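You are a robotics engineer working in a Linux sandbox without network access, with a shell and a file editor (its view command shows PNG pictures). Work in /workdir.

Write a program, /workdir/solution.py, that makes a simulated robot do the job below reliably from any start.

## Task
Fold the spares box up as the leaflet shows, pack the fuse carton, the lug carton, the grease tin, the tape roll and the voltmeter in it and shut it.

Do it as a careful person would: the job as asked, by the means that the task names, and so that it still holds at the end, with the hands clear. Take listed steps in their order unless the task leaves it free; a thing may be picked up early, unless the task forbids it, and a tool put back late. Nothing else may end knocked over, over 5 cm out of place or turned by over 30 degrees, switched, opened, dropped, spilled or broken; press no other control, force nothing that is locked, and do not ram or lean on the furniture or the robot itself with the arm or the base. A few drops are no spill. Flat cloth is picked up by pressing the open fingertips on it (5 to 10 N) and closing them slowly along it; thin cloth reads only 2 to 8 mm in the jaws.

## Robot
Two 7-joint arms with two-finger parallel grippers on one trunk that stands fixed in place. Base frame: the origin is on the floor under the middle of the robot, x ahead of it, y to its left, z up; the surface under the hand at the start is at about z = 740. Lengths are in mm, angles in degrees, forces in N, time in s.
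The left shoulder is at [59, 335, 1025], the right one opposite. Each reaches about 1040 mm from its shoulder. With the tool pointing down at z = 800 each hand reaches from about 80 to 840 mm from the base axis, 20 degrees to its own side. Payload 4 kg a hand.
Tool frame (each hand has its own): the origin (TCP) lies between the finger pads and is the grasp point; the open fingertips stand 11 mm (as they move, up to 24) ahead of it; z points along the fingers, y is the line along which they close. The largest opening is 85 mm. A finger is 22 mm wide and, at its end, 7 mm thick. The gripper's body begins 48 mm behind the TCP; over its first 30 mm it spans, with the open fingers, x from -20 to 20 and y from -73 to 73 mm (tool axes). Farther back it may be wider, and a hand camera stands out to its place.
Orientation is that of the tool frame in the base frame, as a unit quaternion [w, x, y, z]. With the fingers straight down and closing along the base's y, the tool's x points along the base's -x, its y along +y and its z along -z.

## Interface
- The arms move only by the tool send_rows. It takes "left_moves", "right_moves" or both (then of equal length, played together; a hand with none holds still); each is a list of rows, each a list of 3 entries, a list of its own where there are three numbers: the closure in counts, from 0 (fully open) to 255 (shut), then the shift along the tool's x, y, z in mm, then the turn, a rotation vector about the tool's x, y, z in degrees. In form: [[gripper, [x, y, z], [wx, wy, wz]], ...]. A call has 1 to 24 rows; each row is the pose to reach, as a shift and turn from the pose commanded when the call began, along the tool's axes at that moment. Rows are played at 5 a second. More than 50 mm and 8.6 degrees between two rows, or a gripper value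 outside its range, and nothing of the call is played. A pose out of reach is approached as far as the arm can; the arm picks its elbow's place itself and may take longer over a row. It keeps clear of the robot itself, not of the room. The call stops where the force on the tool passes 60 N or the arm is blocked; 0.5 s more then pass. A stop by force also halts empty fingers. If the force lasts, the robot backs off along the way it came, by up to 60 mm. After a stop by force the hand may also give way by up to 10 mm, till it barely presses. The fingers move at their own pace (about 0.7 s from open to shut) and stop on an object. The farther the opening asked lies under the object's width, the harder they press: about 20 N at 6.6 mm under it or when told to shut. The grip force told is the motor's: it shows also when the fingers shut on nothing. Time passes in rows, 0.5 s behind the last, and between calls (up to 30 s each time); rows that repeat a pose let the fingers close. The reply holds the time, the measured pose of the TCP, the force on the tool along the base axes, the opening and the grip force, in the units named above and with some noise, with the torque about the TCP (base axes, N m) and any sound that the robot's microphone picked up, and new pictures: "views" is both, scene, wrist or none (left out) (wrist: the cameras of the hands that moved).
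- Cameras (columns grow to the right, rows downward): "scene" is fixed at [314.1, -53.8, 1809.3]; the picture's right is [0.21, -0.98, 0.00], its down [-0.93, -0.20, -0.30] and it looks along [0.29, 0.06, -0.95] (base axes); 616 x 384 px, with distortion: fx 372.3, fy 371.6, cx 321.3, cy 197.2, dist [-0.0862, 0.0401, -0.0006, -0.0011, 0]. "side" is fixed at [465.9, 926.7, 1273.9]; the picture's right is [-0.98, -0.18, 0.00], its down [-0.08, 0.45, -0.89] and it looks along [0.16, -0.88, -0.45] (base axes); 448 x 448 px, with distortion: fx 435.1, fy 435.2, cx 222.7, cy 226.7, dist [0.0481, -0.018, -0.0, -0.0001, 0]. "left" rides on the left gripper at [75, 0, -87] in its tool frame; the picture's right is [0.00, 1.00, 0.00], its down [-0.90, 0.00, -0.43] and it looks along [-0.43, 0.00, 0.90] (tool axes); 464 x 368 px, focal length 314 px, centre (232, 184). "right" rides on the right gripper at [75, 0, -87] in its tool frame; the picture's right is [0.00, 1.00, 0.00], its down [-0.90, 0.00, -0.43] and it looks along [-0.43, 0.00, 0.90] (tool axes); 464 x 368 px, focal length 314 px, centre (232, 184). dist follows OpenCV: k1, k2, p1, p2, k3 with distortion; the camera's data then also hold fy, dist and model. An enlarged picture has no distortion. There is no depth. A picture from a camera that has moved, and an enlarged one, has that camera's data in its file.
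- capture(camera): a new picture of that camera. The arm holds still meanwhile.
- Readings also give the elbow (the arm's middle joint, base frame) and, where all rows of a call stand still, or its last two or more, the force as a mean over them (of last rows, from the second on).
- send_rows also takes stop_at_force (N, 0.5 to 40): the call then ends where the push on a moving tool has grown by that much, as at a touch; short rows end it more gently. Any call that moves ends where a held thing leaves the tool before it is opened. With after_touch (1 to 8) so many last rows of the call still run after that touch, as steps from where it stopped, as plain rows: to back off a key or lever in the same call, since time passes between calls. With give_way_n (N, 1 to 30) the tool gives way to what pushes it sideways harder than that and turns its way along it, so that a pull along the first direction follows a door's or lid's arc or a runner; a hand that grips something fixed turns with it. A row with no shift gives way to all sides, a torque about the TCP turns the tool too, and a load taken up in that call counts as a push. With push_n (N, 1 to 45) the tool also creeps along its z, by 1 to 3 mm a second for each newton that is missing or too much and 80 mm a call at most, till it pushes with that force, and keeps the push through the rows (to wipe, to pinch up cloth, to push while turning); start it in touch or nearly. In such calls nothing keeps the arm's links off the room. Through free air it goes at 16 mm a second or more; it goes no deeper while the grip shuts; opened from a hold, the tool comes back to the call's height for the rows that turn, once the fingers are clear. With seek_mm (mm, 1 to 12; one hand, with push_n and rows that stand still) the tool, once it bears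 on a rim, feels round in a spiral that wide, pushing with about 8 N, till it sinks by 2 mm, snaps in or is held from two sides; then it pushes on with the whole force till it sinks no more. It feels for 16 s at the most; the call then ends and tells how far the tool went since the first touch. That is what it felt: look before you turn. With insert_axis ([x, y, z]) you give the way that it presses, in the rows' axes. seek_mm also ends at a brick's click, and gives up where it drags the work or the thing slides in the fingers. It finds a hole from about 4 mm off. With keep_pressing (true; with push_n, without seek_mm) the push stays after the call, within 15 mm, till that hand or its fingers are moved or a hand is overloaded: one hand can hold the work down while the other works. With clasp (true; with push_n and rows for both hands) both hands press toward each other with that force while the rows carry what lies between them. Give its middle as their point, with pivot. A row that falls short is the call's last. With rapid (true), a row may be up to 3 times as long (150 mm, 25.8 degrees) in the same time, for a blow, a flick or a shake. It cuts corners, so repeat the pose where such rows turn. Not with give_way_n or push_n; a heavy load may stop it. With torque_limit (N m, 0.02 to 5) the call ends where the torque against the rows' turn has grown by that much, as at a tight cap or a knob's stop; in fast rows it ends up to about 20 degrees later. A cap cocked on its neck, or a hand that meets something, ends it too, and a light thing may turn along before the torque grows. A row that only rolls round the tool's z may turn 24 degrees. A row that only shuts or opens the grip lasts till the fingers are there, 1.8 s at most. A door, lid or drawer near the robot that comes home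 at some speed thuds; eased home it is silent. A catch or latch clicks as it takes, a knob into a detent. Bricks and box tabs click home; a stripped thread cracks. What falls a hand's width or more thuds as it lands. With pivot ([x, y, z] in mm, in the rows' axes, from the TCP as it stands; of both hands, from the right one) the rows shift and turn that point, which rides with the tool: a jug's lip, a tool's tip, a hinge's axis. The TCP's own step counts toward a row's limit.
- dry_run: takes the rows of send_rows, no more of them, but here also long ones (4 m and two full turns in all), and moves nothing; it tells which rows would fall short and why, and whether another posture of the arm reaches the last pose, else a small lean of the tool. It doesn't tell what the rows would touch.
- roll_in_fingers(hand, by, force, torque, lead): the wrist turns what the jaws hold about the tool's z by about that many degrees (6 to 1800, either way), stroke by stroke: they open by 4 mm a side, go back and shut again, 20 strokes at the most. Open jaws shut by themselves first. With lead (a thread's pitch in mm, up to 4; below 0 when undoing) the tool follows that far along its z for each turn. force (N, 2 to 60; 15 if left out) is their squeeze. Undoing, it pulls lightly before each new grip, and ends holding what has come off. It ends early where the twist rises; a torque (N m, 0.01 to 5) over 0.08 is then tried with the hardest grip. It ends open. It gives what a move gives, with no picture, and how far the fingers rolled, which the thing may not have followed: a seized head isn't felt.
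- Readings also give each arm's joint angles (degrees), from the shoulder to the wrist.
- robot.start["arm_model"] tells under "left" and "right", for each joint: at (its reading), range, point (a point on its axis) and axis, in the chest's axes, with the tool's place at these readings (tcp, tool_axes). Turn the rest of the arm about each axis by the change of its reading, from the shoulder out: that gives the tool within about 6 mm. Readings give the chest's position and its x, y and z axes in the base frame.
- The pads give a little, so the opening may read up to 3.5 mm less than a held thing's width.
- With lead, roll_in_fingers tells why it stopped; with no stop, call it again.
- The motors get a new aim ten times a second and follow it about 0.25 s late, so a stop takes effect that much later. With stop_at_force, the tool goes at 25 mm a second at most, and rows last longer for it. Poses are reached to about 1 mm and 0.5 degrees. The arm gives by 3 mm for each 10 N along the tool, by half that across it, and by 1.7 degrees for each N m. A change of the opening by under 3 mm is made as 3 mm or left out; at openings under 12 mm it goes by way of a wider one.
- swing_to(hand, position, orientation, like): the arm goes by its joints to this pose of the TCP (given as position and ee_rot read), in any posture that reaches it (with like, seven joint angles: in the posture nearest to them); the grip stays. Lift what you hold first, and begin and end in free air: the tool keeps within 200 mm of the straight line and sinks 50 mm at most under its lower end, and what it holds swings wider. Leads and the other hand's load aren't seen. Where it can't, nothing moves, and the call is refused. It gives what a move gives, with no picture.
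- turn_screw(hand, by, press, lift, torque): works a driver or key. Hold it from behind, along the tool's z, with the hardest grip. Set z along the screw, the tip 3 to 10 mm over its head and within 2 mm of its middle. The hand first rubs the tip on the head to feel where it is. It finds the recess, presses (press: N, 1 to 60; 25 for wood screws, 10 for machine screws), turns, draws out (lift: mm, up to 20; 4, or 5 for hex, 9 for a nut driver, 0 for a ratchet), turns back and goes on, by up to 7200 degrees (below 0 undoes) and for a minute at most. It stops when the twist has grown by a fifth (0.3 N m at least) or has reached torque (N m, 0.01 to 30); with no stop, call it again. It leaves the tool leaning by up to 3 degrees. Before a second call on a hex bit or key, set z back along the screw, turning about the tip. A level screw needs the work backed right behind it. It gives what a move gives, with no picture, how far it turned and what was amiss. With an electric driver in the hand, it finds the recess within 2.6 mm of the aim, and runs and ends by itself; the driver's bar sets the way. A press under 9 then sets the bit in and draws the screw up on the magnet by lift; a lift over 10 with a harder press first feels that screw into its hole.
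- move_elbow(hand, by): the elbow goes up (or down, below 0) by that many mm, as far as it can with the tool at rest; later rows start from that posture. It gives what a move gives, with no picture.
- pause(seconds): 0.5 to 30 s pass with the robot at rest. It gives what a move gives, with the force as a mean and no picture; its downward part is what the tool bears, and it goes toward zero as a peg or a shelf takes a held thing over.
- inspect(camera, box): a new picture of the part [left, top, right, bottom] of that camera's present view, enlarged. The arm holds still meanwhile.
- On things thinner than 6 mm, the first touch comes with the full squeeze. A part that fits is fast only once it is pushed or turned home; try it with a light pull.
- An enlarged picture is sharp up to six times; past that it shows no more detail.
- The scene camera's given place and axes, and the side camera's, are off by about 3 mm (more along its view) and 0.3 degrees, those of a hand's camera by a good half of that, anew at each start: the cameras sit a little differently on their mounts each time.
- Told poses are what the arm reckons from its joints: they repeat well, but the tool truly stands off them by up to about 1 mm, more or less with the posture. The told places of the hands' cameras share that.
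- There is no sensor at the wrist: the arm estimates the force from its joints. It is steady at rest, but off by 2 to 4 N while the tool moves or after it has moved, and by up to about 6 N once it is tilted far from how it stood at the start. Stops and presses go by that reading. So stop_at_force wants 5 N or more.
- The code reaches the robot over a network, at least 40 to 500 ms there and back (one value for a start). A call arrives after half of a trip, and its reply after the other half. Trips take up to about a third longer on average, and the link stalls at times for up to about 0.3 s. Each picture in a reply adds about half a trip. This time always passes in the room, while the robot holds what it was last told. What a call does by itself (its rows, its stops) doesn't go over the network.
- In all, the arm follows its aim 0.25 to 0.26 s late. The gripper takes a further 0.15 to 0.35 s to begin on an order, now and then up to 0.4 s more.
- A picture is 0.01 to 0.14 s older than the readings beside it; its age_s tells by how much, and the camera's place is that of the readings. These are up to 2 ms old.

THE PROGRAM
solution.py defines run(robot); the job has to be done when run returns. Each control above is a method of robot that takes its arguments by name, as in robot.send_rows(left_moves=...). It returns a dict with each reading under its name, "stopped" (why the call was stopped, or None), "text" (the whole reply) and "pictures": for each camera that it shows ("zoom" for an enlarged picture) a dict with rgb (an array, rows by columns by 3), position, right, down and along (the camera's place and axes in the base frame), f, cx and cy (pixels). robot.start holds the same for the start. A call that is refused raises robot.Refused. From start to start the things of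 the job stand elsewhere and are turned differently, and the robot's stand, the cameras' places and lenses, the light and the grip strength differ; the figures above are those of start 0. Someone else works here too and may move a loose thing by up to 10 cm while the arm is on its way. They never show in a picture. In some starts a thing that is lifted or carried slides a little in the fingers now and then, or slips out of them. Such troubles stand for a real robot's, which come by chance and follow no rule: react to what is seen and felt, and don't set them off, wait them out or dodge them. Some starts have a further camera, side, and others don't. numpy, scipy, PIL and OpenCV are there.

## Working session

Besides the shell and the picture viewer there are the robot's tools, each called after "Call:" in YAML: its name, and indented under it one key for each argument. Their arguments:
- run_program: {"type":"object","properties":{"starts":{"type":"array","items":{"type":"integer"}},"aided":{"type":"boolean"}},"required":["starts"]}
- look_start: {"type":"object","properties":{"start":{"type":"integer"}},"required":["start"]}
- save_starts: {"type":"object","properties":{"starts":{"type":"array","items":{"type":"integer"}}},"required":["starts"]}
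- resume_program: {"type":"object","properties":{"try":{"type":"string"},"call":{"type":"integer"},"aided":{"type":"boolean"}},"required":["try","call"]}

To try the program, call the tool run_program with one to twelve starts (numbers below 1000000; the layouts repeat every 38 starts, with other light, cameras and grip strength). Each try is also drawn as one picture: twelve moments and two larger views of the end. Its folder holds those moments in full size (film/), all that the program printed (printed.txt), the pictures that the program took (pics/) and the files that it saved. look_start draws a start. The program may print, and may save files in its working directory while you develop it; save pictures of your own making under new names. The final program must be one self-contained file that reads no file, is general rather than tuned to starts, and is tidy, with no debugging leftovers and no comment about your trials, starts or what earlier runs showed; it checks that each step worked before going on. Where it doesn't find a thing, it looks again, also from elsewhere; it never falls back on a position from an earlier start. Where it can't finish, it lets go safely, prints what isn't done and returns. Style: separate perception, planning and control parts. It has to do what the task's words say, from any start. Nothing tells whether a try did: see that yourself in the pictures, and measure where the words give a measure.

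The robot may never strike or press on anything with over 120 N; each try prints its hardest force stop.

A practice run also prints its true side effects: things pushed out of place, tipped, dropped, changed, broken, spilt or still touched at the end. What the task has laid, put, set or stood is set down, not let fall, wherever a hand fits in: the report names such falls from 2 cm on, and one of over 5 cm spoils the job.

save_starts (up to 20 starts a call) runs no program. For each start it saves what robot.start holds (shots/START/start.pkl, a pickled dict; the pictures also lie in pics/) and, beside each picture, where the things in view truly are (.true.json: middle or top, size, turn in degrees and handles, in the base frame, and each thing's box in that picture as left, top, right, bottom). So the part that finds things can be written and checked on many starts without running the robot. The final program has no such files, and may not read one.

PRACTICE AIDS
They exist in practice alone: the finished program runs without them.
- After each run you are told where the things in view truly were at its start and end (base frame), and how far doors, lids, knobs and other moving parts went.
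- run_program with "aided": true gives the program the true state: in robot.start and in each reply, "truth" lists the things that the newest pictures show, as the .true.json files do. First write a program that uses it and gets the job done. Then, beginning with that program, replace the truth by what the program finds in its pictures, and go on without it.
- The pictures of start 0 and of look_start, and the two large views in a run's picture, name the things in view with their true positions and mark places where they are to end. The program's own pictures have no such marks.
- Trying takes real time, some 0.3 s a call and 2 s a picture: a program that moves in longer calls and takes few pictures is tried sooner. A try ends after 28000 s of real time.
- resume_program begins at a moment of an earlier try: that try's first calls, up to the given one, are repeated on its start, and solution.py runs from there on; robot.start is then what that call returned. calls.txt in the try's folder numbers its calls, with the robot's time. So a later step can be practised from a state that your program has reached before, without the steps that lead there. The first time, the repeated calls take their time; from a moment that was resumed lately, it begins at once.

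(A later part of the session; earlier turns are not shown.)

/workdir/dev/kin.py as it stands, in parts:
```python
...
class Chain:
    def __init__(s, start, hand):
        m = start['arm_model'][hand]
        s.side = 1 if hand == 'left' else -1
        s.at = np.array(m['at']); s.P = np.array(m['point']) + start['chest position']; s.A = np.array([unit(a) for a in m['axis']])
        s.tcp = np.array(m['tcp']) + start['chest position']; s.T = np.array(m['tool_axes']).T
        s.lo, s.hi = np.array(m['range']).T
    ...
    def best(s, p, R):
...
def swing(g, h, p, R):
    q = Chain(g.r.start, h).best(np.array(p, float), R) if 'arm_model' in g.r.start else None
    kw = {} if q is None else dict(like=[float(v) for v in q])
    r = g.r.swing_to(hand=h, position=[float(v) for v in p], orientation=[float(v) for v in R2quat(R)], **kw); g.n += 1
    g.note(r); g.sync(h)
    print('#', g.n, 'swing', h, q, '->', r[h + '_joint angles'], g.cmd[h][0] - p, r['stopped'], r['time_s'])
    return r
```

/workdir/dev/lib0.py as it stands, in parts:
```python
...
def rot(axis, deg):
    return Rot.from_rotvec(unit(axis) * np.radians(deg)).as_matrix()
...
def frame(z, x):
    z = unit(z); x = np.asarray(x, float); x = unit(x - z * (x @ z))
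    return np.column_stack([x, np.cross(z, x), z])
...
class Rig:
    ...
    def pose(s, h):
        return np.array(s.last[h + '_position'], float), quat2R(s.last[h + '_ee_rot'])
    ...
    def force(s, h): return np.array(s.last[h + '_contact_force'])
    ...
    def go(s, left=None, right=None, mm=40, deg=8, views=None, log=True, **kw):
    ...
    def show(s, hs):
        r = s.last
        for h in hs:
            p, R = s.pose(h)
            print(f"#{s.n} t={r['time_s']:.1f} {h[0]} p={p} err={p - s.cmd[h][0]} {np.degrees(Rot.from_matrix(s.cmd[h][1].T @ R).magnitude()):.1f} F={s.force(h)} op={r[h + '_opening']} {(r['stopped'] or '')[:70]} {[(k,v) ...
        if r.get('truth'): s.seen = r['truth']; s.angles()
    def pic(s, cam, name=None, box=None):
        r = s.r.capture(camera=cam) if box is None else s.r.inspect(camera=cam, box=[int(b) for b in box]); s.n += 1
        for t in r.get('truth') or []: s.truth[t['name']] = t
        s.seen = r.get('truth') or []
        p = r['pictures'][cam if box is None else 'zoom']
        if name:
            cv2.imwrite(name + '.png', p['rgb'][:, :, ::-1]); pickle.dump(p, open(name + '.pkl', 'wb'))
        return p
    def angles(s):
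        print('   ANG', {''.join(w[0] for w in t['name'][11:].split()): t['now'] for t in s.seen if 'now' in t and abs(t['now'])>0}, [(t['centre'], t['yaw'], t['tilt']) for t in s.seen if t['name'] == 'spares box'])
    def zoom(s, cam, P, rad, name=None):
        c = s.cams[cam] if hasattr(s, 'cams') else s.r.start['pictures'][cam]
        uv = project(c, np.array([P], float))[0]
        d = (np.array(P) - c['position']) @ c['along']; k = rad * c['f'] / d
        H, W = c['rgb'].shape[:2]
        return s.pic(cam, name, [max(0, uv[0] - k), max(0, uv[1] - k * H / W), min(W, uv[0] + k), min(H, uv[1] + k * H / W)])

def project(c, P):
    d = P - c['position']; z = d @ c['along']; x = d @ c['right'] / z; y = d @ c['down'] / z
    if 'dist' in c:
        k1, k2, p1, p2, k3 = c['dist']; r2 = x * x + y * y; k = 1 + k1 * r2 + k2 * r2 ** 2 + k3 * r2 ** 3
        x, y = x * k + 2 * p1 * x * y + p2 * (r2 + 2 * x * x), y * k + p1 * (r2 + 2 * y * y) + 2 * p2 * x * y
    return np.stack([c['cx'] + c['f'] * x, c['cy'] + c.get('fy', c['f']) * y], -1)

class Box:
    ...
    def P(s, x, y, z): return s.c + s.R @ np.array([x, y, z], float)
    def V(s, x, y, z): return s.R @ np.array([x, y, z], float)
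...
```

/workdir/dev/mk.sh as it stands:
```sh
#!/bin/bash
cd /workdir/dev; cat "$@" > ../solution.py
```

View /workdir/tmp/blank.png

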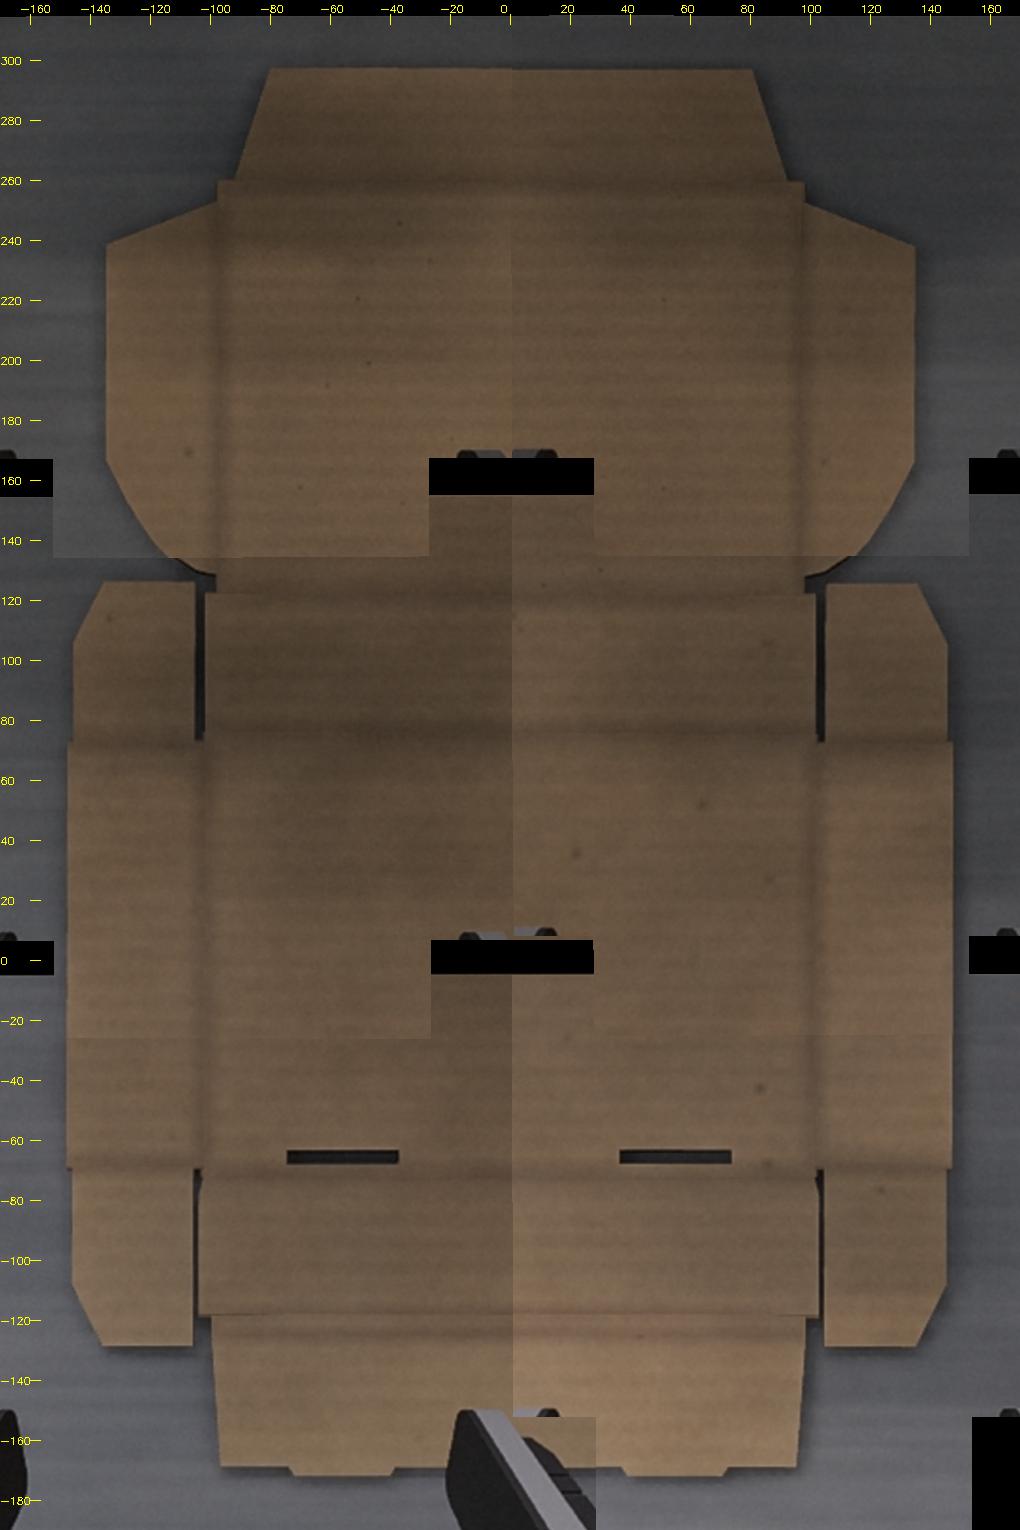

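```bash
cd /workdir/dev && cat >> lib0.py <<'E'
def at(P, R, t): return np.asarray(P, float) - R @ np.asarray(t, float)
E
cat > e3.py <<'E'
def run(robot):
    g = Rig(robot); B = Box([493.3,21.3],-90)
    p,R = g.cmd['left']
    g.go(left=[(p - [0,0,3], None, 255)]*3)
    R = frame(B.V(0,0,-1), B.V(1,0,0)); t=[-11,0,24]
    g.go(right=[(at(B.P(152,0,0.8),R,t), R, 255)], mm=3)
    g.go(right=[(at(B.P(144,0,0.8),R,t), R, 255)], mm=1, stop_at_force=5)
    x0 = (B.R.T @ (g.cmd['right'][0] + R @ t - B.c)); print(x0)
    L = x0[0]-101.5
    for a in (10,20,30,45,60):
        a0 = {10:0,20:10,30:20,45:30,60:45}[a]
        g.go(right=[(at(B.P(101.5+L*np.cos(np.radians(b)),0,0.8+L*np.sin(np.radians(b))*(1 if b<45 else 0.9)),R,t), R, 255) for b in np.linspace(a0,a,4)[1:]])
        if a in (20,60): g.zoom('scene', B.P(100,0,30), 150, f'a{a}')
E
./mk.sh lib0.py kin.py e3.py
```

```text
(no output)
```

Call:
resume_program:
  try: "005_start4"
  call: 20
  aided: true

```text
start 4: the program crashed; ended at 50 s after 5 calls; force stops 0; side effects: spares is still touched; picture: runs/006_start4/film.png
truly, at the start (base frame, mm): spares box middle [493.0, 21.0, 741.0], turned -90.0 degrees; fuse carton middle [525.0, 308.0, 749.0], turned -176.0 degrees; spares box inside top [495.0, 21.0, 743.0], turned -90.0 degrees; lug carton middle [421.0, 280.0, 750.0], turned -108.0 degrees; grease tin middle [612.0, 256.0, 749.0], turned -145.0 degrees; tape roll middle [348.0, -203.0, 749.0], turned 59.0 degrees; voltmeter middle [588.0, -239.0, 750.0], turned 173.0 degrees; spares box right side middle [493.0, -103.0, 741.0], turned to 0.0 degrees (shut 90.0, open 0.0); spares box right back ear middle [589.0, -103.0, 741.0], turned to 0.0 degrees (shut 90.0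, open 0.0); spares box right front ear middle [394.0, -102.0, 741.0], turned to -0.0 degrees (shut 90.0, open 0.0); spares box back wall middle [590.0, 21.0, 741.0], turned to -0.0 degrees (shut 90.0, open 0.0); spares box right lid wing middle [684.0, -93.0, 741.0], turned to 0.0 degrees (shut 90.0, open 0.0); spares box front wall middle [397.0, 22.0, 741.0], turned to -0.0 degrees (shut 90.0, open 0.0); spares box lid middle [682.0, 21.0, 741.0], turned to 0.0 degrees (shut 90.0, open 0.0); spares box wall top middle [371.0, 22.0, 741.0], turned to -0.0 degrees (shut 90.0, open 0.0); spares box inner wall middle [345.0, 22.0, 741.0], turned to 0.0 degrees (shut 90.0, open 0.0)
truly, at the end (base frame, mm): spares box middle [494.0, 21.0, 741.0], turned -90.0 degrees; fuse carton middle [525.0, 308.0, 749.0], turned -176.0 degrees; spares box inside top [495.0, 21.0, 743.0], turned -90.0 degrees; lug carton middle [421.0, 280.0, 750.0], turned -108.0 degrees; grease tin middle [612.0, 256.0, 749.0], turned -145.0 degrees; tape roll middle [348.0, -203.0, 749.0], turned 59.0 degrees; voltmeter middle [588.0, -239.0, 750.0], turned 173.0 degrees; spares box right side middle [493.0, -103.0, 742.0], turned to 1.3 degrees (shut 90.0, open 0.0); spares box front wall middle [397.0, 22.0, 741.0], turned to 0.0 degrees (shut 90.0, open 0.0); spares box back wall middle [590.0, 21.0, 741.0], turned to 0.0 degrees (shut 90.0, open 0.0); spares box right back ear middle [589.0, -103.0, 742.0], turned to 0.0 degrees (shut 90.0, open 0.0); spares box left side middle [494.0, 146.0, 741.0], turned to 0.0 degrees (shut 90.0, open 0.0); spares box right front ear middle [394.0, -102.0, 742.0], turned to -0.0 degrees (shut 90.0, open 0.0); spares box wall top middle [371.0, 22.0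, 742.0], turned to -0.0 degrees (shut 90.0, open 0.0); spares box left back ear middle [590.0, 145.0, 742.0], turned to 0.0 degrees (shut 90.0, open 0.0); spares box left front ear middle [395.0, 146.0, 742.0], turned to 0.0 degrees (shut 90.0, open 0.0)
truly, parts that move: spares box right side turns from 90 (shut) to 0 (open) degrees: 0 at the start, 0 to 1.3 on the way, 1.3 at the end; spares box right back ear turns from 90 (shut) to 0 (open) degrees: 0 at the start, 0 to 0 on the way, 0 at the end; spares box right front ear turns from 90 (shut) to 0 (open) degrees: -0 at the start, -0 to -0 on the way, -0 at the end; spares box back wall turns from 90 (shut) to 0 (open) degrees: -0 at the start, -0 to -0 on the way, 0 at the end; spares box right lid wing turns from 90 (shut) to 0 (open) degrees: 0 at the start, 0 to 0 on the way, 0 at the end; spares box front wall turns from 90 (shut) to 0 (open) degrees: -0 at the start, -0 to -0 on the way, 0 at the end; spares box lid turns from 90 (shut) to 0 (open) degrees: 0 at the start, 0 to 0 on the way, 0 at the end; spares box wall top turns from 90 (shut) to 0 (open) degrees: -0 at the start, -0 to -0 on the way, -0 at the end
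#1 t=43.5 l p=[493.3  41.2 768.9] err=[0.  0.  2.8] 0.0 F=[0.7 4.3 5.1] op=0.0  
   ANG {} [([494.0, 21.0, 741.0], -90.0, 0)]
#2 t=44.4 r p=[ 492.5 -141.7  764.9] err=[-0.8  0.   0.1] 0.2 F=[ 0.  -0.8 -0.5] op=0.0  
   ANG {} [([494.0, 21.0, 741.0], -90.0, 0)]
#3 t=46.8 r p=[ 492.8 -136.1  764.7] err=[-0.5 -2.4 -0.1] 0.3 F=[-0.6 -3.6  1.7] op=0.0  
   ANG {} [([494.0, 21.0, 741.0], -90.0, 0)]
[144.    0.    0.8]
#4 t=48.1 r p=[ 493.  -133.2  772.1] err=[-0.3 -0.1 -0.1] 0.4 F=[-0.7 -0.2 -1.3] op=0.0  
   ANG {'rs': 1.3} [([494.0, 21.0, 741.0], -90.0, 0)]
#5 t=49.5 r p=[ 493.1 -131.5  779.6] err=[-0.2 -0.4  0.3] 0.4 F=[-1.9 -0.3 -1. ] op=0.0  
   ANG {'rs': 1.3} [([494.0, 21.0, 741.0], -90.0, 0)]
Traceback (most recent call last):
  File "solution.py", line 177, in run
    if a in (20,60): g.zoom('scene', B.P(100,0,30), 150, f'a{a}')
                     ~~~~~~^^^^^^^^^^^^^^^^^^^^^^^^^^^^^^^^^^^^^^
  File "solution.py", line 89, in zoom
    c = s.cams[cam] if hasattr(s, 'cams') else s.r.start['pictures'][cam]
                                               ~~~~~~~~~~~~~~~~~~~~~^^^^^
KeyError: 'scene'
```

```bash
cd /workdir/dev && python3 - <<'E'
import pickle
s=open('/workdir/dev/lib0.py').read()
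s=s.replace("c = s.cams[cam] if hasattr(s, 'cams') else s.r.start['pictures'][cam]","""if not hasattr(s, 'cams'): s.cams = dict(s.r.start.get('pictures') or {})
        if cam not in s.cams: s.cams[cam] = s.pic(cam)
        c = s.cams[cam]""")
open('/workdir/dev/lib0.py','w').write(s)
st=pickle.load(open('/workdir/shots/4/start.pkl','rb'))
k=open('/workdir/dev/kin.py').read()
k=k.replace("Chain(g.r.start, h).best(np.array(p, float), R) if 'arm_model' in g.r.start else None","Chain(ARM, h).best(np.array(p, float), R)")
k+="\nARM = "+repr({'arm_model':st['arm_model'],'chest position':st['chest position']})+"\n"
open('/workdir/dev/kin.py','w').write(k)
E
cat > e3.py <<'E'
def run(robot):
    g = Rig(robot); B = Box([493.3,21.3],-90)
    p,R = g.cmd['left']
    g.go(left=[(p - [0,0,8], None, 255)]*3)
    R = frame(B.V(0,0,-1), B.V(1,0,0)); t=[-11,0,24]
    g.go(right=[(at(B.P(152,0,0.5),R,t), R, 255)], mm=3)
    g.go(right=[(at(B.P(140,0,0.5),R,t), R, 255)], mm=2)
    d = 147.3-140; L=45.8
    prev=0
    for a in (3,6,10,20,30,45):
        g.go(right=[(at(B.P(101.5+L*np.cos(np.radians(b))-d,0,0.5+L*np.sin(np.radians(b))),R,t), R, 255) for b in np.linspace(prev,a,4)[1:]])
        prev=a
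    g.zoom('scene', B.P(100,0,30), 150, f'a{a}')
E
./mk.sh lib0.py kin.py e3.py
```

```text
(no output)
```

Call:
resume_program:
  try: "005_start4"
  call: 20
  aided: true

```text
start 4: the program ran to its end; ended at 55 s after 11 calls; force stops 0; side effects: spares is still touched; picture: runs/007_start4/film.png
truly, at the start (base frame, mm): spares box middle [493.0, 21.0, 741.0], turned -90.0 degrees; fuse carton middle [525.0, 308.0, 749.0], turned -176.0 degrees; spares box inside top [495.0, 21.0, 743.0], turned -90.0 degrees; lug carton middle [421.0, 280.0, 750.0], turned -108.0 degrees; grease tin middle [612.0, 256.0, 749.0], turned -145.0 degrees; tape roll middle [348.0, -203.0, 749.0], turned 59.0 degrees; voltmeter middle [588.0, -239.0, 750.0], turned 173.0 degrees; spares box right side middle [493.0, -103.0, 741.0], turned to 0.0 degrees (shut 90.0, open 0.0); spares box right back ear middle [589.0, -103.0, 741.0], turned to 0.0 degrees (shut 90.0, open 0.0); spares box right front ear middle [394.0, -102.0, 741.0], turned to -0.0 degrees (shut 90.0, open 0.0); spares box back wall middle [590.0, 21.0, 741.0], turned to -0.0 degrees (shut 90.0, open 0.0); spares box right lid wing middle [684.0, -93.0, 741.0], turned to 0.0 degrees (shut 90.0, open 0.0); spares box front wall middle [397.0, 22.0, 741.0], turned to -0.0 degrees (shut 90.0, open 0.0); spares box lid middle [682.0, 21.0, 741.0], turned to 0.0 degrees (shut 90.0, open 0.0); spares box wall top middle [371.0, 22.0, 741.0], turned to -0.0 degrees (shut 90.0, open 0.0); spares box inner wall middle [345.0, 22.0, 741.0], turned to 0.0 degrees (shut 90.0, open 0.0)
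truly, at the end (base frame, mm): spares box middle [494.0, 22.0, 741.0], turned -90.0 degrees; fuse carton middle [525.0, 308.0, 749.0], turned -176.0 degrees; spares box inside top [496.0, 22.0, 743.0], turned -90.0 degrees; lug carton middle [421.0, 280.0, 750.0], turned -108.0 degrees; grease tin middle [612.0, 256.0, 749.0], turned -145.0 degrees; tape roll middle [348.0, -203.0, 749.0], turned 59.0 degrees; spares box right side middle [494.0, -103.0, 741.0], turned to 0.0 degrees (shut 90.0, open 0.0); spares box front wall middle [397.0, 22.0, 741.0], turned to 0.0 degrees (shut 90.0, open 0.0); spares box back wall middle [591.0, 21.0, 741.0], turned to 0.0 degrees (shut 90.0, open 0.0); spares box left side middle [494.0, 146.0, 741.0], turned to 0.0 degrees (shut 90.0, open 0.0); spares box right back ear middle [590.0, -103.0, 741.0], turned to 0.0 degrees (shut 90.0, open 0.0); spares box right front ear middle [394.0, -102.0, 742.0], turned to -0.0 degrees (shut 90.0, open 0.0); spares box wall top middle [371.0, 22.0, 742.0], turned to -0.0 degrees (shut 90.0, open 0.0); spares box left back ear middle [590.0, 145.0, 741.0], turned to 0.0 degrees (shut 90.0, open 0.0); spares box left front ear middle [395.0, 146.0, 742.0], turned to 0.0 degrees (shut 90.0, open 0.0); spares box inner wall middle [346.0, 22.0, 742.0], turned to -0.0 degrees (shut 90.0, open 0.0)
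truly, parts that move: spares box right side turns from 90 (shut) to 0 (open) degrees: 0 at the start, 0 to 8.1 on the way, 0 at the end; spares box right back ear turns from 90 (shut) to 0 (open) degrees: 0 at the start, 0 to 0 on the way, 0 at the end; spares box right front ear turns from 90 (shut) to 0 (open) degrees: -0 at the start, -0 to -0 on the way, -0 at the end; spares box back wall turns from 90 (shut) to 0 (open) degrees: -0 at the start, -0 to -0 on the way, 0 at the end; spares box right lid wing turns from 90 (shut) to 0 (open) degrees: 0 at the start, 0 to 0 on the way, 0 at the end; spares box front wall turns from 90 (shut) to 0 (open) degrees: -0 at the start, -0 to -0 on the way, 0 at the end; spares box lid turns from 90 (shut) to 0 (open) degrees: 0 at the start, 0 to 0 on the way, 0 at the end; spares box wall top turns from 90 (shut) to 0 (open) degrees: -0 at the start, -0 to -0 on the way, -0 at the end
#1 t=43.5 l p=[493.3  41.1 768.7] err=[ 0.  -0.1  7.6] 0.2 F=[-1.5  5.9 14.1] op=0.0  
   ANG {} [([494.0, 21.0, 741.0], -90.0, 0)]
#2 t=44.4 r p=[ 492.1 -141.9  764.1] err=[-1.2 -0.2 -0.4] 0.2 F=[ 0.1 -0.9 -0.3] op=0.0  
   ANG {} [([494.0, 21.0, 741.0], -90.0, 0)]
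#3 t=46.4 r p=[ 492.8 -136.1  764.3] err=[-0.5 -6.4 -0.2] 0.6 F=[-1.8 -9.1  2.3] op=0.0  
   ANG {} [([494.0, 21.0, 741.0], -90.0, 0)]
#4 t=47.7 r p=[ 492.8 -135.8  765.2] err=[-0.5 -6.2 -1.7] 0.6 F=[-1.3 -8.1 -0.5] op=0.0  
   ANG {'rs': 1.2} [([494.0, 21.0, 741.0], -90.0, 0)]
#5 t=49.1 r p=[ 492.7 -135.4  767.4] err=[-0.6 -6.  -1.9] 0.6 F=[-0.6 -7.6 -1. ] op=0.0  
   ANG {'rs': 4.1} [([494.0, 22.0, 741.0], -90.0, 0)]
#6 t=50.4 r p=[ 492.8 -135.1  770.6] err=[-0.5 -6.1 -1.9] 0.6 F=[ 0.4 -7.7 -1.7] op=0.0  
   ANG {'rs': 8.1} [([494.0, 22.0, 741.0], -90.0, 0)]
#7 t=51.8 r p=[ 493.1 -127.3  780.1] err=[-0.2 -0.4 -0.1] 0.2 F=[ 0.  -2.1 -0.7] op=0.0  
   ANG {} [([494.0, 22.0, 741.0], -90.0, 0)]
#8 t=53.2 r p=[ 492.6 -123.3  787.3] err=[-0.7  0.3 -0.1] 0.2 F=[-1.6 -0.3 -0.3] op=0.0  
   ANG {} [([494.0, 22.0, 741.0], -90.0, 0)]
#9 t=54.5 r p=[ 492.6 -116.1  796.6] err=[-0.7  0.2 -0.3] 0.3 F=[-0.1 -0.5 -0.6] op=0.0  
   ANG {} [([494.0, 22.0, 741.0], -90.0, 0)]
```

```bash
cd /workdir/dev && python3 - <<'E'
s=open('/workdir/dev/lib0.py').read()
s=s.replace("if r.get('truth'): s.seen = r['truth']; s.angles()","")
s=s.replace("{(r['stopped'] or '')[:70]}","{(r['stopped'] or '')[:60]} {s.ang()}")
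s=s.replace("    def angles(s):","""    def ang(s):
        T = s.last.get('truth') or []
        return ' '.join(f"{''.join(w[0] for w in t['name'][11:].split())}={t['now']}" for t in T if 'now' in t and abs(t['now']) > 0.2) + ''.join(f" B{t['centre'][0]:.0f},{t['centre'][1]:.0f},{t['centre'][2]:.0f}/{t['yaw']:.0f}/{t['tilt']}" for t in T if t['name'] == 'spares box')
    def angles(s):""")
open('/workdir/dev/lib0.py','w').write(s)
E
cat > e3.py <<'E'
def run(robot):
    g = Rig(robot); B = Box([493.5,21.3],-90)
    p,R = g.cmd['left']
    g.go(left=[(p - [0,0,12], None, 255)]*3)
    def trial(name, R, t, grip, d, amax, step, z0=0.0):
        print(name)
        g.go(right=[(at(B.P(160,0,30),R,t), R, grip)], log=False)
        g.go(right=[(at(B.P(152,0,z0+1),R,t), R, grip),(at(B.P(150,0,z0),R,t), R, grip)], mm=10, log=False)
        g.go(right=[(at(B.P(147.3-d,0,z0),R,t), R, grip)], mm=4)
        L=45.8-d
        g.go(right=[(at(B.P(101.5+L*np.cos(np.radians(b)),0,z0+(L+d*0.8)*np.sin(np.radians(b))),R,t), R, grip) for b in np.arange(step,amax+.1,step)])
        ok = g.truth['spares box right side']['now']
        p = g.cmd['right'][0]
        g.go(right=[(p + B.V(d+8,0,0), R, grip)], mm=4)
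        g.go(right=[(p + B.V(d+30,0,10), R, grip)], mm=20)
        return ok
    trial('x-face fast', frame(B.V(0,0,-1), B.V(1,0,0)), [-11,0,24], 255, 7, 15, 5)
    trial('x-face lean out 20', frame(B.V(-0.36,0,-1), B.V(1,0,0)), [11,0,24], 255, 7, 15, 5) if False else None
    trial('x-face lean in 8', frame(B.V(0.14,0,-1), B.V(1,0,0)), [-11,0,24], 255, 7, 15, 5)
    trial('y-face', frame(B.V(0,0,-1), B.V(0,1,0)), [0,-7,24] if (frame(B.V(0,0,-1), B.V(0,1,0))[:,1]@B.V(1,0,0))>0 else [0,7,24], 255, 7, 15, 5)
    trial('y-face hard', frame(B.V(0,0,-1), B.V(0,1,0)), [0,-7,24] if (frame(B.V(0,0,-1), B.V(0,1,0))[:,1]@B.V(1,0,0))>0 else [0,7,24], 255, 10, 30, 5)
E
./mk.sh lib0.py kin.py e3.py
```

```text
(no output)
```

Call:
resume_program:
  try: "005_start4"
  call: 20
  aided: true

```text
start 4: the program ran to its end; ended at 80 s after 25 calls; force stops 0; side effects: spares is still touched; picture: runs/008_start4/film.png
truly, at the start (base frame, mm): spares box middle [493.0, 21.0, 741.0], turned -90.0 degrees; fuse carton middle [525.0, 308.0, 749.0], turned -176.0 degrees; spares box inside top [495.0, 21.0, 743.0], turned -90.0 degrees; lug carton middle [421.0, 280.0, 750.0], turned -108.0 degrees; grease tin middle [612.0, 256.0, 749.0], turned -145.0 degrees; tape roll middle [348.0, -203.0, 749.0], turned 59.0 degrees; voltmeter middle [588.0, -239.0, 750.0], turned 173.0 degrees; spares box right side middle [493.0, -103.0, 741.0], turned to 0.0 degrees (shut 90.0, open 0.0); spares box right back ear middle [589.0, -103.0, 741.0], turned to 0.0 degrees (shut 90.0, open 0.0); spares box right front ear middle [394.0, -102.0, 741.0], turned to -0.0 degrees (shut 90.0, open 0.0); spares box back wall middle [590.0, 21.0, 741.0], turned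 to -0.0 degrees (shut 90.0, open 0.0); spares box right lid wing middle [684.0, -93.0, 741.0], turned to 0.0 degrees (shut 90.0, open 0.0); spares box front wall middle [397.0, 22.0, 741.0], turned to -0.0 degrees (shut 90.0, open 0.0); spares box lid middle [682.0, 21.0, 741.0], turned to 0.0 degrees (shut 90.0, open 0.0); spares box wall top middle [371.0, 22.0, 741.0], turned to -0.0 degrees (shut 90.0, open 0.0); spares box inner wall middle [345.0, 22.0, 741.0], turned to 0.0 degrees (shut 90.0, open 0.0)
truly, at the end (base frame, mm): spares box middle [494.0, 21.0, 741.0], turned -90.0 degrees; fuse carton middle [525.0, 308.0, 749.0], turned -176.0 degrees; spares box inside top [496.0, 21.0, 743.0], turned -90.0 degrees; lug carton middle [421.0, 280.0, 750.0], turned -108.0 degrees; grease tin middle [612.0, 256.0, 749.0], turned -145.0 degrees; tape roll middle [348.0, -203.0, 749.0], turned 59.0 degrees; voltmeter middle [588.0, -239.0, 750.0], turned 173.0 degrees; spares box right side middle [494.0, -103.0, 741.0], turned to 0.0 degrees (shut 90.0, open 0.0); spares box front wall middle [397.0, 21.0, 741.0], turned to 0.0 degrees (shut 90.0, open 0.0); spares box back wall middle [591.0, 21.0, 741.0], turned to 0.1 degrees (shut 90.0, open 0.0); spares box left side middle [495.0, 145.0, 741.0], turned to 0.1 degrees (shut 90.0, open 0.0); spares box right back ear middle [590.0, -103.0, 742.0], turned to 0.1 degrees (shut 90.0, open 0.0); spares box right front ear middle [395.0, -103.0, 742.0], turned to 0.0 degrees (shut 90.0, open 0.0); spares box wall top middle [372.0, 21.0, 742.0], turned to -0.0 degrees (shut 90.0, open 0.0); spares box left back ear middle [591.0, 145.0, 742.0], turned to 0.0 degrees (shut 90.0, open 0.0); spares box left front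 ear middle [395.0, 145.0, 742.0], turned to 0.0 degrees (shut 90.0, open 0.0)
truly, parts that move: spares box right side turns from 90 (shut) to 0 (open) degrees: 0 at the start, 0 to 0.1 on the way, 0 at the end; spares box right back ear turns from 90 (shut) to 0 (open) degrees: 0 at the start, 0 to 0.1 on the way, 0.1 at the end; spares box right front ear turns from 90 (shut) to 0 (open) degrees: -0 at the start, -0 to -0 on the way, 0 at the end; spares box back wall turns from 90 (shut) to 0 (open) degrees: -0 at the start, -0 to 0.1 on the way, 0.1 at the end; spares box right lid wing turns from 90 (shut) to 0 (open) degrees: 0 at the start, 0 to 0 on the way, 0 at the end; spares box front wall turns from 90 (shut) to 0 (open) degrees: -0 at the start, -0 to -0 on the way, 0 at the end; spares box lid turns from 90 (shut) to 0 (open) degrees: 0 at the start, 0 to 0 on the way, 0 at the end; spares box wall top turns from 90 (shut) to 0 (open) degrees: -0 at the start, -0 to -0 on the way, -0 at the end
#1 t=43.5 l p=[493.3  41.1 768.6] err=[ 0.  -0.1 11.5] 0.2 F=[-3.   8.3 21.6] op=0.0   B494,21,741/-90/0 
x-face fast
#4 t=47.7 r p=[ 493.1 -135.9  763.8] err=[-0.4 -5.9 -0.2] 0.5 F=[-0.8 -9.1  2.6] op=0.0   B494,21,741/-90/0 
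#5 t=49.0 r p=[ 492.6 -128.9  775.5] err=[-0.9 -0.2  0. ] 0.2 F=[-0.7  0.7  0.2] op=0.0   B494,21,741/-90/0 
#6 t=50.6 r p=[ 492.9 -144.3  775.9] err=[-0.6 -0.6  0.4] 0.2 F=[0.3 0.3 1.3] op=0.0   B494,21,741/-90/0 
#7 t=51.8 r p=[ 492.2 -165.9  785. ] err=[-1.3 -0.2 -0.5] 0.2 F=[ 0.4 -0.4 -0.4] op=0.0   B494,21,741/-90/0 
x-face lean in 8
#10 t=56.0 r p=[ 493.1 -132.7  766. ] err=[-0.4 -6.1  0.7] 0.6 F=[-1.8 -9.   3.1] op=0.0   B494,21,741/-90/0 
#11 t=57.3 r p=[ 492.6 -125.8  776.8] err=[-0.9 -0.6  0. ] 0.3 F=[-0.8  1.   0.3] op=0.0   B494,21,741/-90/0 
#12 t=58.9 r p=[ 492.7 -140.6  777. ] err=[-0.8 -0.4  0.2] 0.4 F=[-1.1  1.   1.3] op=0.0   B494,21,741/-90/0 
#13 t=60.0 r p=[ 492.  -162.4  787. ] err=[-1.5 -0.2  0.2] 0.4 F=[-0.7  0.8  0. ] op=0.0   B494,21,741/-90/0 
y-face
#16 t=66.3 r p=[ 493.4 -127.3  766.4] err=[-0.1 -1.3  2.4] 0.4 F=[ 0.  -3.   5.5] op=0.0   B494,21,741/-90/0 
#17 t=67.7 r p=[ 493.1 -124.7  775.9] err=[-0.4 -0.   0.4] 0.3 F=[-0.5 -0.5 -1.2] op=0.0   B494,21,741/-90/0 
#18 t=69.2 r p=[ 492.5 -140.4  775.6] err=[-1.  -0.7  0.1] 0.3 F=[-0.3  1.1 -0.4] op=0.0   B494,21,741/-90/0 
#19 t=70.5 r p=[ 491.9 -161.8  785.7] err=[-1.6 -0.1  0.2] 0.3 F=[-0.5  1.1  0.3] op=0.0   B494,21,741/-90/0 
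y-face hard
#22 t=74.8 r p=[ 493.6 -124.4  766.6] err=[ 0.1 -1.4  2.6] 0.3 F=[-0.2 -4.2  6. ] op=0.0   B494,21,741/-90/0 
#23 t=76.7 r p=[ 492.2 -118.2  786.2] err=[-1.3  0.   0.3] 0.3 F=[-2.  -0.8 -0.8] op=0.0   B494,21,741/-90/0 
#24 t=78.5 r p=[ 492.9 -136.7  785.9] err=[-0.6 -0.5  0. ] 0.3 F=[-0.8  0.5  0. ] op=0.0   B494,21,741/-90/0 
#25 t=79.8 r p=[ 492.1 -158.6  795.9] err=[-1.4 -0.4  0. ] 0.3 F=[-1.1 -0.3  0.1] op=0.0   B494,21,741/-90/0
```

```bash
cd /workdir/dev && cat > e4.py <<'E'
def run(robot):
    g = Rig(robot); B = Box([493.5,21.3],-90)
    p,R = g.cmd['left']
    g.go(left=[(p + [0,0,100], None, 255)], log=False)
    p,R = g.cmd['right']
    g.go(right=[(p + [0,0,100], None, 255)], log=False)
    P = np.array([470,-230,740.])
    R0 = frame([0,0,-1],[1,0,0])
    for ax,grip,t0 in ((1,255,[11,0,24]),(0,255,[0,7,24]),(0,0,[0,49,11])):
        for a in (0,5,10,20,30,45,55):
            if grip==0 and a==0: a=2
            R = R0 @ rot([0,1,0], -a) if ax==1 else R0 @ rot([1,0,0], a)
            n = R.T @ np.array([0,0,-1.])
            g.go(right=[(at(P+[0,0,15],R,t0), R, grip)], log=False)
            g.go(right=[(at(P+[0,0,-4],R,t0), R, grip)], mm=4, log=False)
            p,Rm = g.pose('right'); n = Rm.T @ np.array([0,0,-1.])
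            print(ax,grip,a, f'n={n[0]:.3f},{n[1]:.3f},{n[2]:.3f} h={p[2]-740:.1f} box={n@t0:.1f} diff={p[2]-740-n@t0:.1f}', g.force('right')[2], g.last['right_opening'])
            g.go(right=[(at(P+[0,0,15],R,t0), R, grip)], log=False)
    g.go(right=[([470,-150,900], R0, 255)], log=False)
    Rl = frame([0,-1,-0.2],[0,0,1])
    for k,Rr in enumerate((R0, frame([0,0,-1],[0,-1,0]))):
      for gr in (255,150):
        g.go(right=[([470,-150,900], Rr, gr)], log=False)
        if k==0 and gr==255:
            Rl = frame([0,-1,0],[0,0,1]) @ rot([0,1,0],0)
            g.go(left=[([470,-50,880], Rl, 0)])
        c = g.pic('left'); uv = project(c, np.array([[470,-150,885.]]))[0]
        g.pic('left', f'f{k}{gr}', [uv[0]-60,uv[1]-48,uv[0]+60,uv[1]+48])
E
./mk.sh lib0.py kin.py e4.py
```

```text
(no output)
```

Call:
resume_program:
  try: "005_start4"
  call: 20

```text
start 4: the program ran to its end; ended at 149 s after 79 calls; force stops 0; side effects: none; picture: runs/009_start4/film.png
truly, at the start (base frame, mm): spares box middle [493.0, 21.0, 741.0], turned -90.0 degrees; fuse carton middle [525.0, 308.0, 749.0], turned -176.0 degrees; spares box inside top [495.0, 21.0, 743.0], turned -90.0 degrees; lug carton middle [421.0, 280.0, 750.0], turned -108.0 degrees; grease tin middle [612.0, 256.0, 749.0], turned -145.0 degrees; tape roll middle [348.0, -203.0, 749.0], turned 59.0 degrees; voltmeter middle [588.0, -239.0, 750.0], turned 173.0 degrees; spares box right side middle [493.0, -103.0, 741.0], turned to 0.0 degrees (shut 90.0, open 0.0); spares box right back ear middle [589.0, -103.0, 741.0], turned to 0.0 degrees (shut 90.0, open 0.0); spares box right front ear middle [394.0, -102.0, 741.0], turned to -0.0 degrees (shut 90.0, open 0.0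); spares box back wall middle [590.0, 21.0, 741.0], turned to -0.0 degrees (shut 90.0, open 0.0); spares box right lid wing middle [684.0, -93.0, 741.0], turned to 0.0 degrees (shut 90.0, open 0.0); spares box front wall middle [397.0, 22.0, 741.0], turned to -0.0 degrees (shut 90.0, open 0.0); spares box lid middle [682.0, 21.0, 741.0], turned to 0.0 degrees (shut 90.0, open 0.0); spares box wall top middle [371.0, 22.0, 741.0], turned to -0.0 degrees (shut 90.0, open 0.0); spares box inner wall middle [345.0, 22.0, 741.0], turned to 0.0 degrees (shut 90.0, open 0.0)
truly, at the end (base frame, mm): spares box middle [494.0, 21.0, 741.0], turned -90.0 degrees; fuse carton middle [525.0, 308.0, 749.0], turned -176.0 degrees; spares box inside top [495.0, 21.0, 743.0], turned -90.0 degrees; lug carton middle [421.0, 280.0, 750.0], turned -108.0 degrees; grease tin middle [612.0, 256.0, 749.0], turned -145.0 degrees; tape roll middle [348.0, -203.0, 749.0], turned 59.0 degrees; voltmeter middle [589.0, -237.0, 750.0], turned 173.0 degrees; spares box right side middle [493.0, -103.0, 742.0], turned to 0.0 degrees (shut 90.0, open 0.0); spares box right front ear middle [394.0, -102.0, 742.0], turned to -0.0 degrees (shut 90.0, open 0.0); spares box front wall middle [397.0, 22.0, 741.0], turned to -0.0 degrees (shut 90.0, open 0.0); spares box wall top middle [371.0, 22.0, 742.0], turned to -0.0 degrees (shut 90.0, open 0.0); spares box right back ear middle [589.0, -103.0, 742.0], turned to 0.0 degrees (shut 90.0, open 0.0); spares box back wall middle [590.0, 21.0, 741.0], turned to 0.0 degrees (shut 90.0, open 0.0); spares box inner wall middle [345.0, 22.0, 741.0], turned to -0.0 degrees (shut 90.0, open 0.0); spares box left side middle [494.0, 146.0, 742.0], turned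 to 0.0 degrees (shut 90.0, open 0.0); spares box left front ear middle [395.0, 146.0, 742.0], turned to -0.0 degrees (shut 90.0, open 0.0)
truly, parts that move: spares box right side turns from 90 (shut) to 0 (open) degrees: 0 at the start, 0 to 0 on the way, 0 at the end; spares box right back ear turns from 90 (shut) to 0 (open) degrees: 0 at the start, 0 to 0 on the way, 0 at the end; spares box right front ear turns from 90 (shut) to 0 (open) degrees: -0 at the start, -0 to -0 on the way, -0 at the end; spares box back wall turns from 90 (shut) to 0 (open) degrees: -0 at the start, -0 to -0 on the way, 0 at the end; spares box right lid wing turns from 90 (shut) to 0 (open) degrees: 0 at the start, 0 to 0 on the way, 0 at the end; spares box front wall turns from 90 (shut) to 0 (open) degrees: -0 at the start, -0 to -0 on the way, -0 at the end; spares box lid turns from 90 (shut) to 0 (open) degrees: 0 at the start, 0 to 0 on the way, 0 at the end; spares box wall top turns from 90 (shut) to 0 (open) degrees: -0 at the start, -0 to -0 on the way, -0 at the end
1 255 0 n=-0.002,0.002,1.000 h=23.5 box=24.0 diff=-0.5 11.1 0.0
1 255 5 n=0.078,0.000,0.997 h=24.4 box=24.8 diff=-0.4 10.2 0.0
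1 255 10 n=0.169,-0.002,0.986 h=25.1 box=25.5 diff=-0.4 11.0 0.0
1 255 20 n=0.339,-0.004,0.941 h=25.9 box=26.3 diff=-0.4 10.5 0.0
1 255 30 n=0.499,0.000,0.867 h=25.9 box=26.3 diff=-0.4 10.2 0.0
1 255 45 n=0.709,0.002,0.705 h=24.4 box=24.7 diff=-0.3 10.5 0.0
1 255 55 n=0.758,0.003,0.652 h=30.7 box=24.0 diff=6.7 26.0 0.0
0 255 0 n=-0.004,-0.004,1.000 h=23.7 box=24.0 diff=-0.3 10.0 0.0
0 255 5 n=-0.004,0.084,0.996 h=23.9 box=24.5 diff=-0.6 10.3 0.0
0 255 10 n=-0.005,0.171,0.985 h=23.8 box=24.8 diff=-1.0 9.1 0.0
0 255 20 n=-0.003,0.343,0.939 h=23.7 box=24.9 diff=-1.2 8.1 0.0
0 255 30 n=-0.002,0.499,0.867 h=22.6 box=24.3 diff=-1.7 7.9 0.0
0 255 45 n=-0.002,0.709,0.705 h=20.0 box=21.9 diff=-1.9 8.6 0.0
0 255 55 n=-0.005,0.821,0.571 h=18.6 box=19.5 diff=-0.9 10.0 0.0
0 0 2 n=0.000,0.028,1.000 h=11.4 box=12.4 diff=-1.0 9.1 85.6
0 0 5 n=-0.006,0.078,0.997 h=13.5 box=14.8 diff=-1.3 8.8 85.6
0 0 10 n=-0.006,0.169,0.986 h=17.8 box=19.1 diff=-1.3 7.5 85.6
0 0 20 n=-0.002,0.335,0.942 h=25.0 box=26.8 diff=-1.8 6.5 86.0
0 0 30 n=-0.001,0.495,0.869 h=30.9 box=33.8 diff=-2.9 4.9 86.0
0 0 45 n=0.000,0.704,0.710 h=38.7 box=42.3 diff=-3.6 5.1 86.0
0 0 55 n=-0.004,0.818,0.575 h=42.3 box=46.4 diff=-4.1 2.4 86.0
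#68 t=139.9 l p=[469.8 -49.6 879.3] err=[-0.2  0.4 -0.7] 0.3 F=[-0.2  1.2 -2. ] op=85.1
```

```bash
cd /workdir/runs/009_start4; python3 -c "
import cv2,numpy as np
f=lambda n: (255*(cv2.imread(n+'.png')/255)**0.6).astype('u1')
cv2.imwrite('/workdir/tmp/a.png',np.vstack([np.hstack([f('f0255'),f('f0150')]),np.hstack([f('f1255'),f('f1150')])]))
"
```

```text
(no output)
```

View /workdir/tmp/a.png

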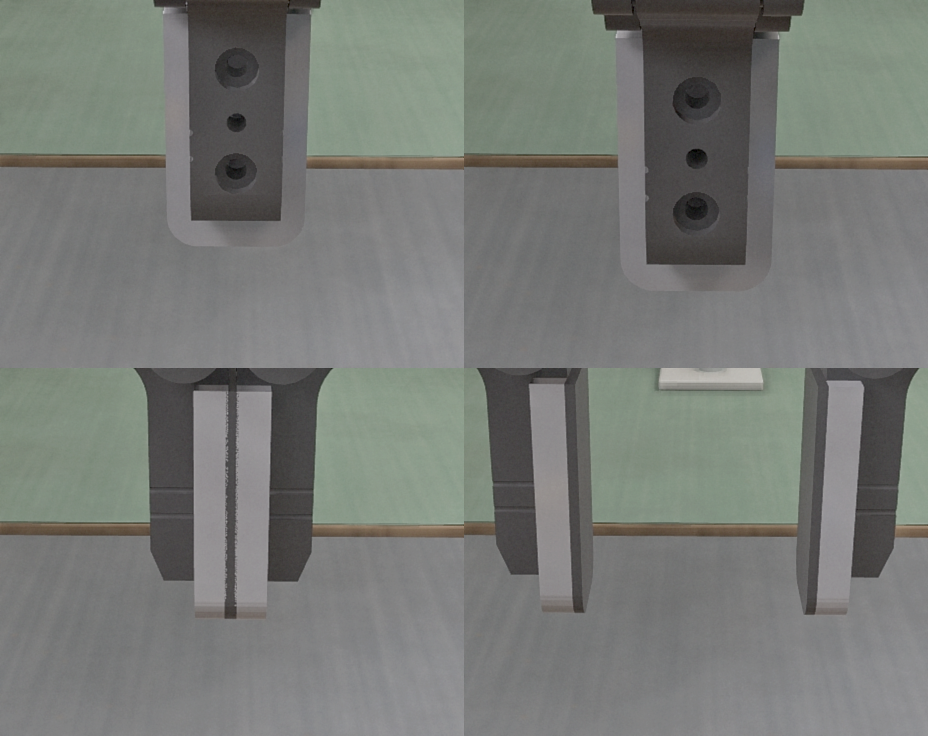

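```bash
cd /workdir/dev && cat > e3.py <<'E'
def run(robot):
    g = Rig(robot); B = Box([493.5,21.3],-90)
    p,R = g.cmd['left']
    g.go(left=[(p - [0,0,10], None, 255)]*3, log=False)
    def trial(name, R, t, grip, d, amax, step, z0=0.0):
        print(name)
        g.go(right=[(at(B.P(160,0,30),R,t), R, grip)], log=False)
        g.go(right=[(at(B.P(152,0,z0+1),R,t), R, grip),(at(B.P(150,0,z0),R,t), R, grip)], mm=10, log=False)
        g.go(right=[(at(B.P(147.3-d,0,z0),R,t), R, grip)], mm=4, log=False)
        L=45.8-d; a=0
        while a < amax:
            bs = a + step*np.arange(1,4); a = bs[-1]
            g.go(right=[(at(B.P(101.5+L*np.cos(np.radians(b)),0,z0+L*np.sin(np.radians(b))),R,t), R, grip) for b in bs], log=False)
            p,Rm = g.pose('right'); q = B.R.T @ (p + Rm @ t - B.c) - [101.5,0,1.5]
            th = g.truth['spares box right side']['now']; c,s = np.cos(np.radians(th)), np.sin(np.radians(th))
            F = B.R.T @ g.force('right')
            print(f'  cmd {a:.1f} true {th} r={q[0]*c+q[2]*s:.1f} n={-q[0]*s+q[2]*c:.1f} Fr={F[0]*c+F[2]*s:.1f} Fn={-F[0]*s+F[2]*c:.1f}')
            if th < a - 12: break
        p = g.cmd['right'][0]
        g.go(right=[(p + B.V(d+12,0,0), R, grip)], mm=4)
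        g.go(right=[(p + B.V(d+40,0,10), R, grip)], mm=20)
        if g.truth['spares box right side']['now'] > 4: raise SystemExit
    try:
        trial('x-face', frame(B.V(0,0,-1), B.V(1,0,0)), [-11,0,23.6], 255, 7, 45, 1.0)
        trial('x-face out 4', frame(B.V(-0.07,0,-1), B.V(1,0,0)), [-11,0,23.6], 255, 7, 45, 1.0, 0.5)
        trial('x-face 10', frame(B.V(0,0,-1), B.V(1,0,0)), [-11,0,23.6], 255, 11, 45, 1.0)
    except SystemExit: pass
E
./mk.sh lib0.py kin.py e3.py
```

```text
(no output)
```

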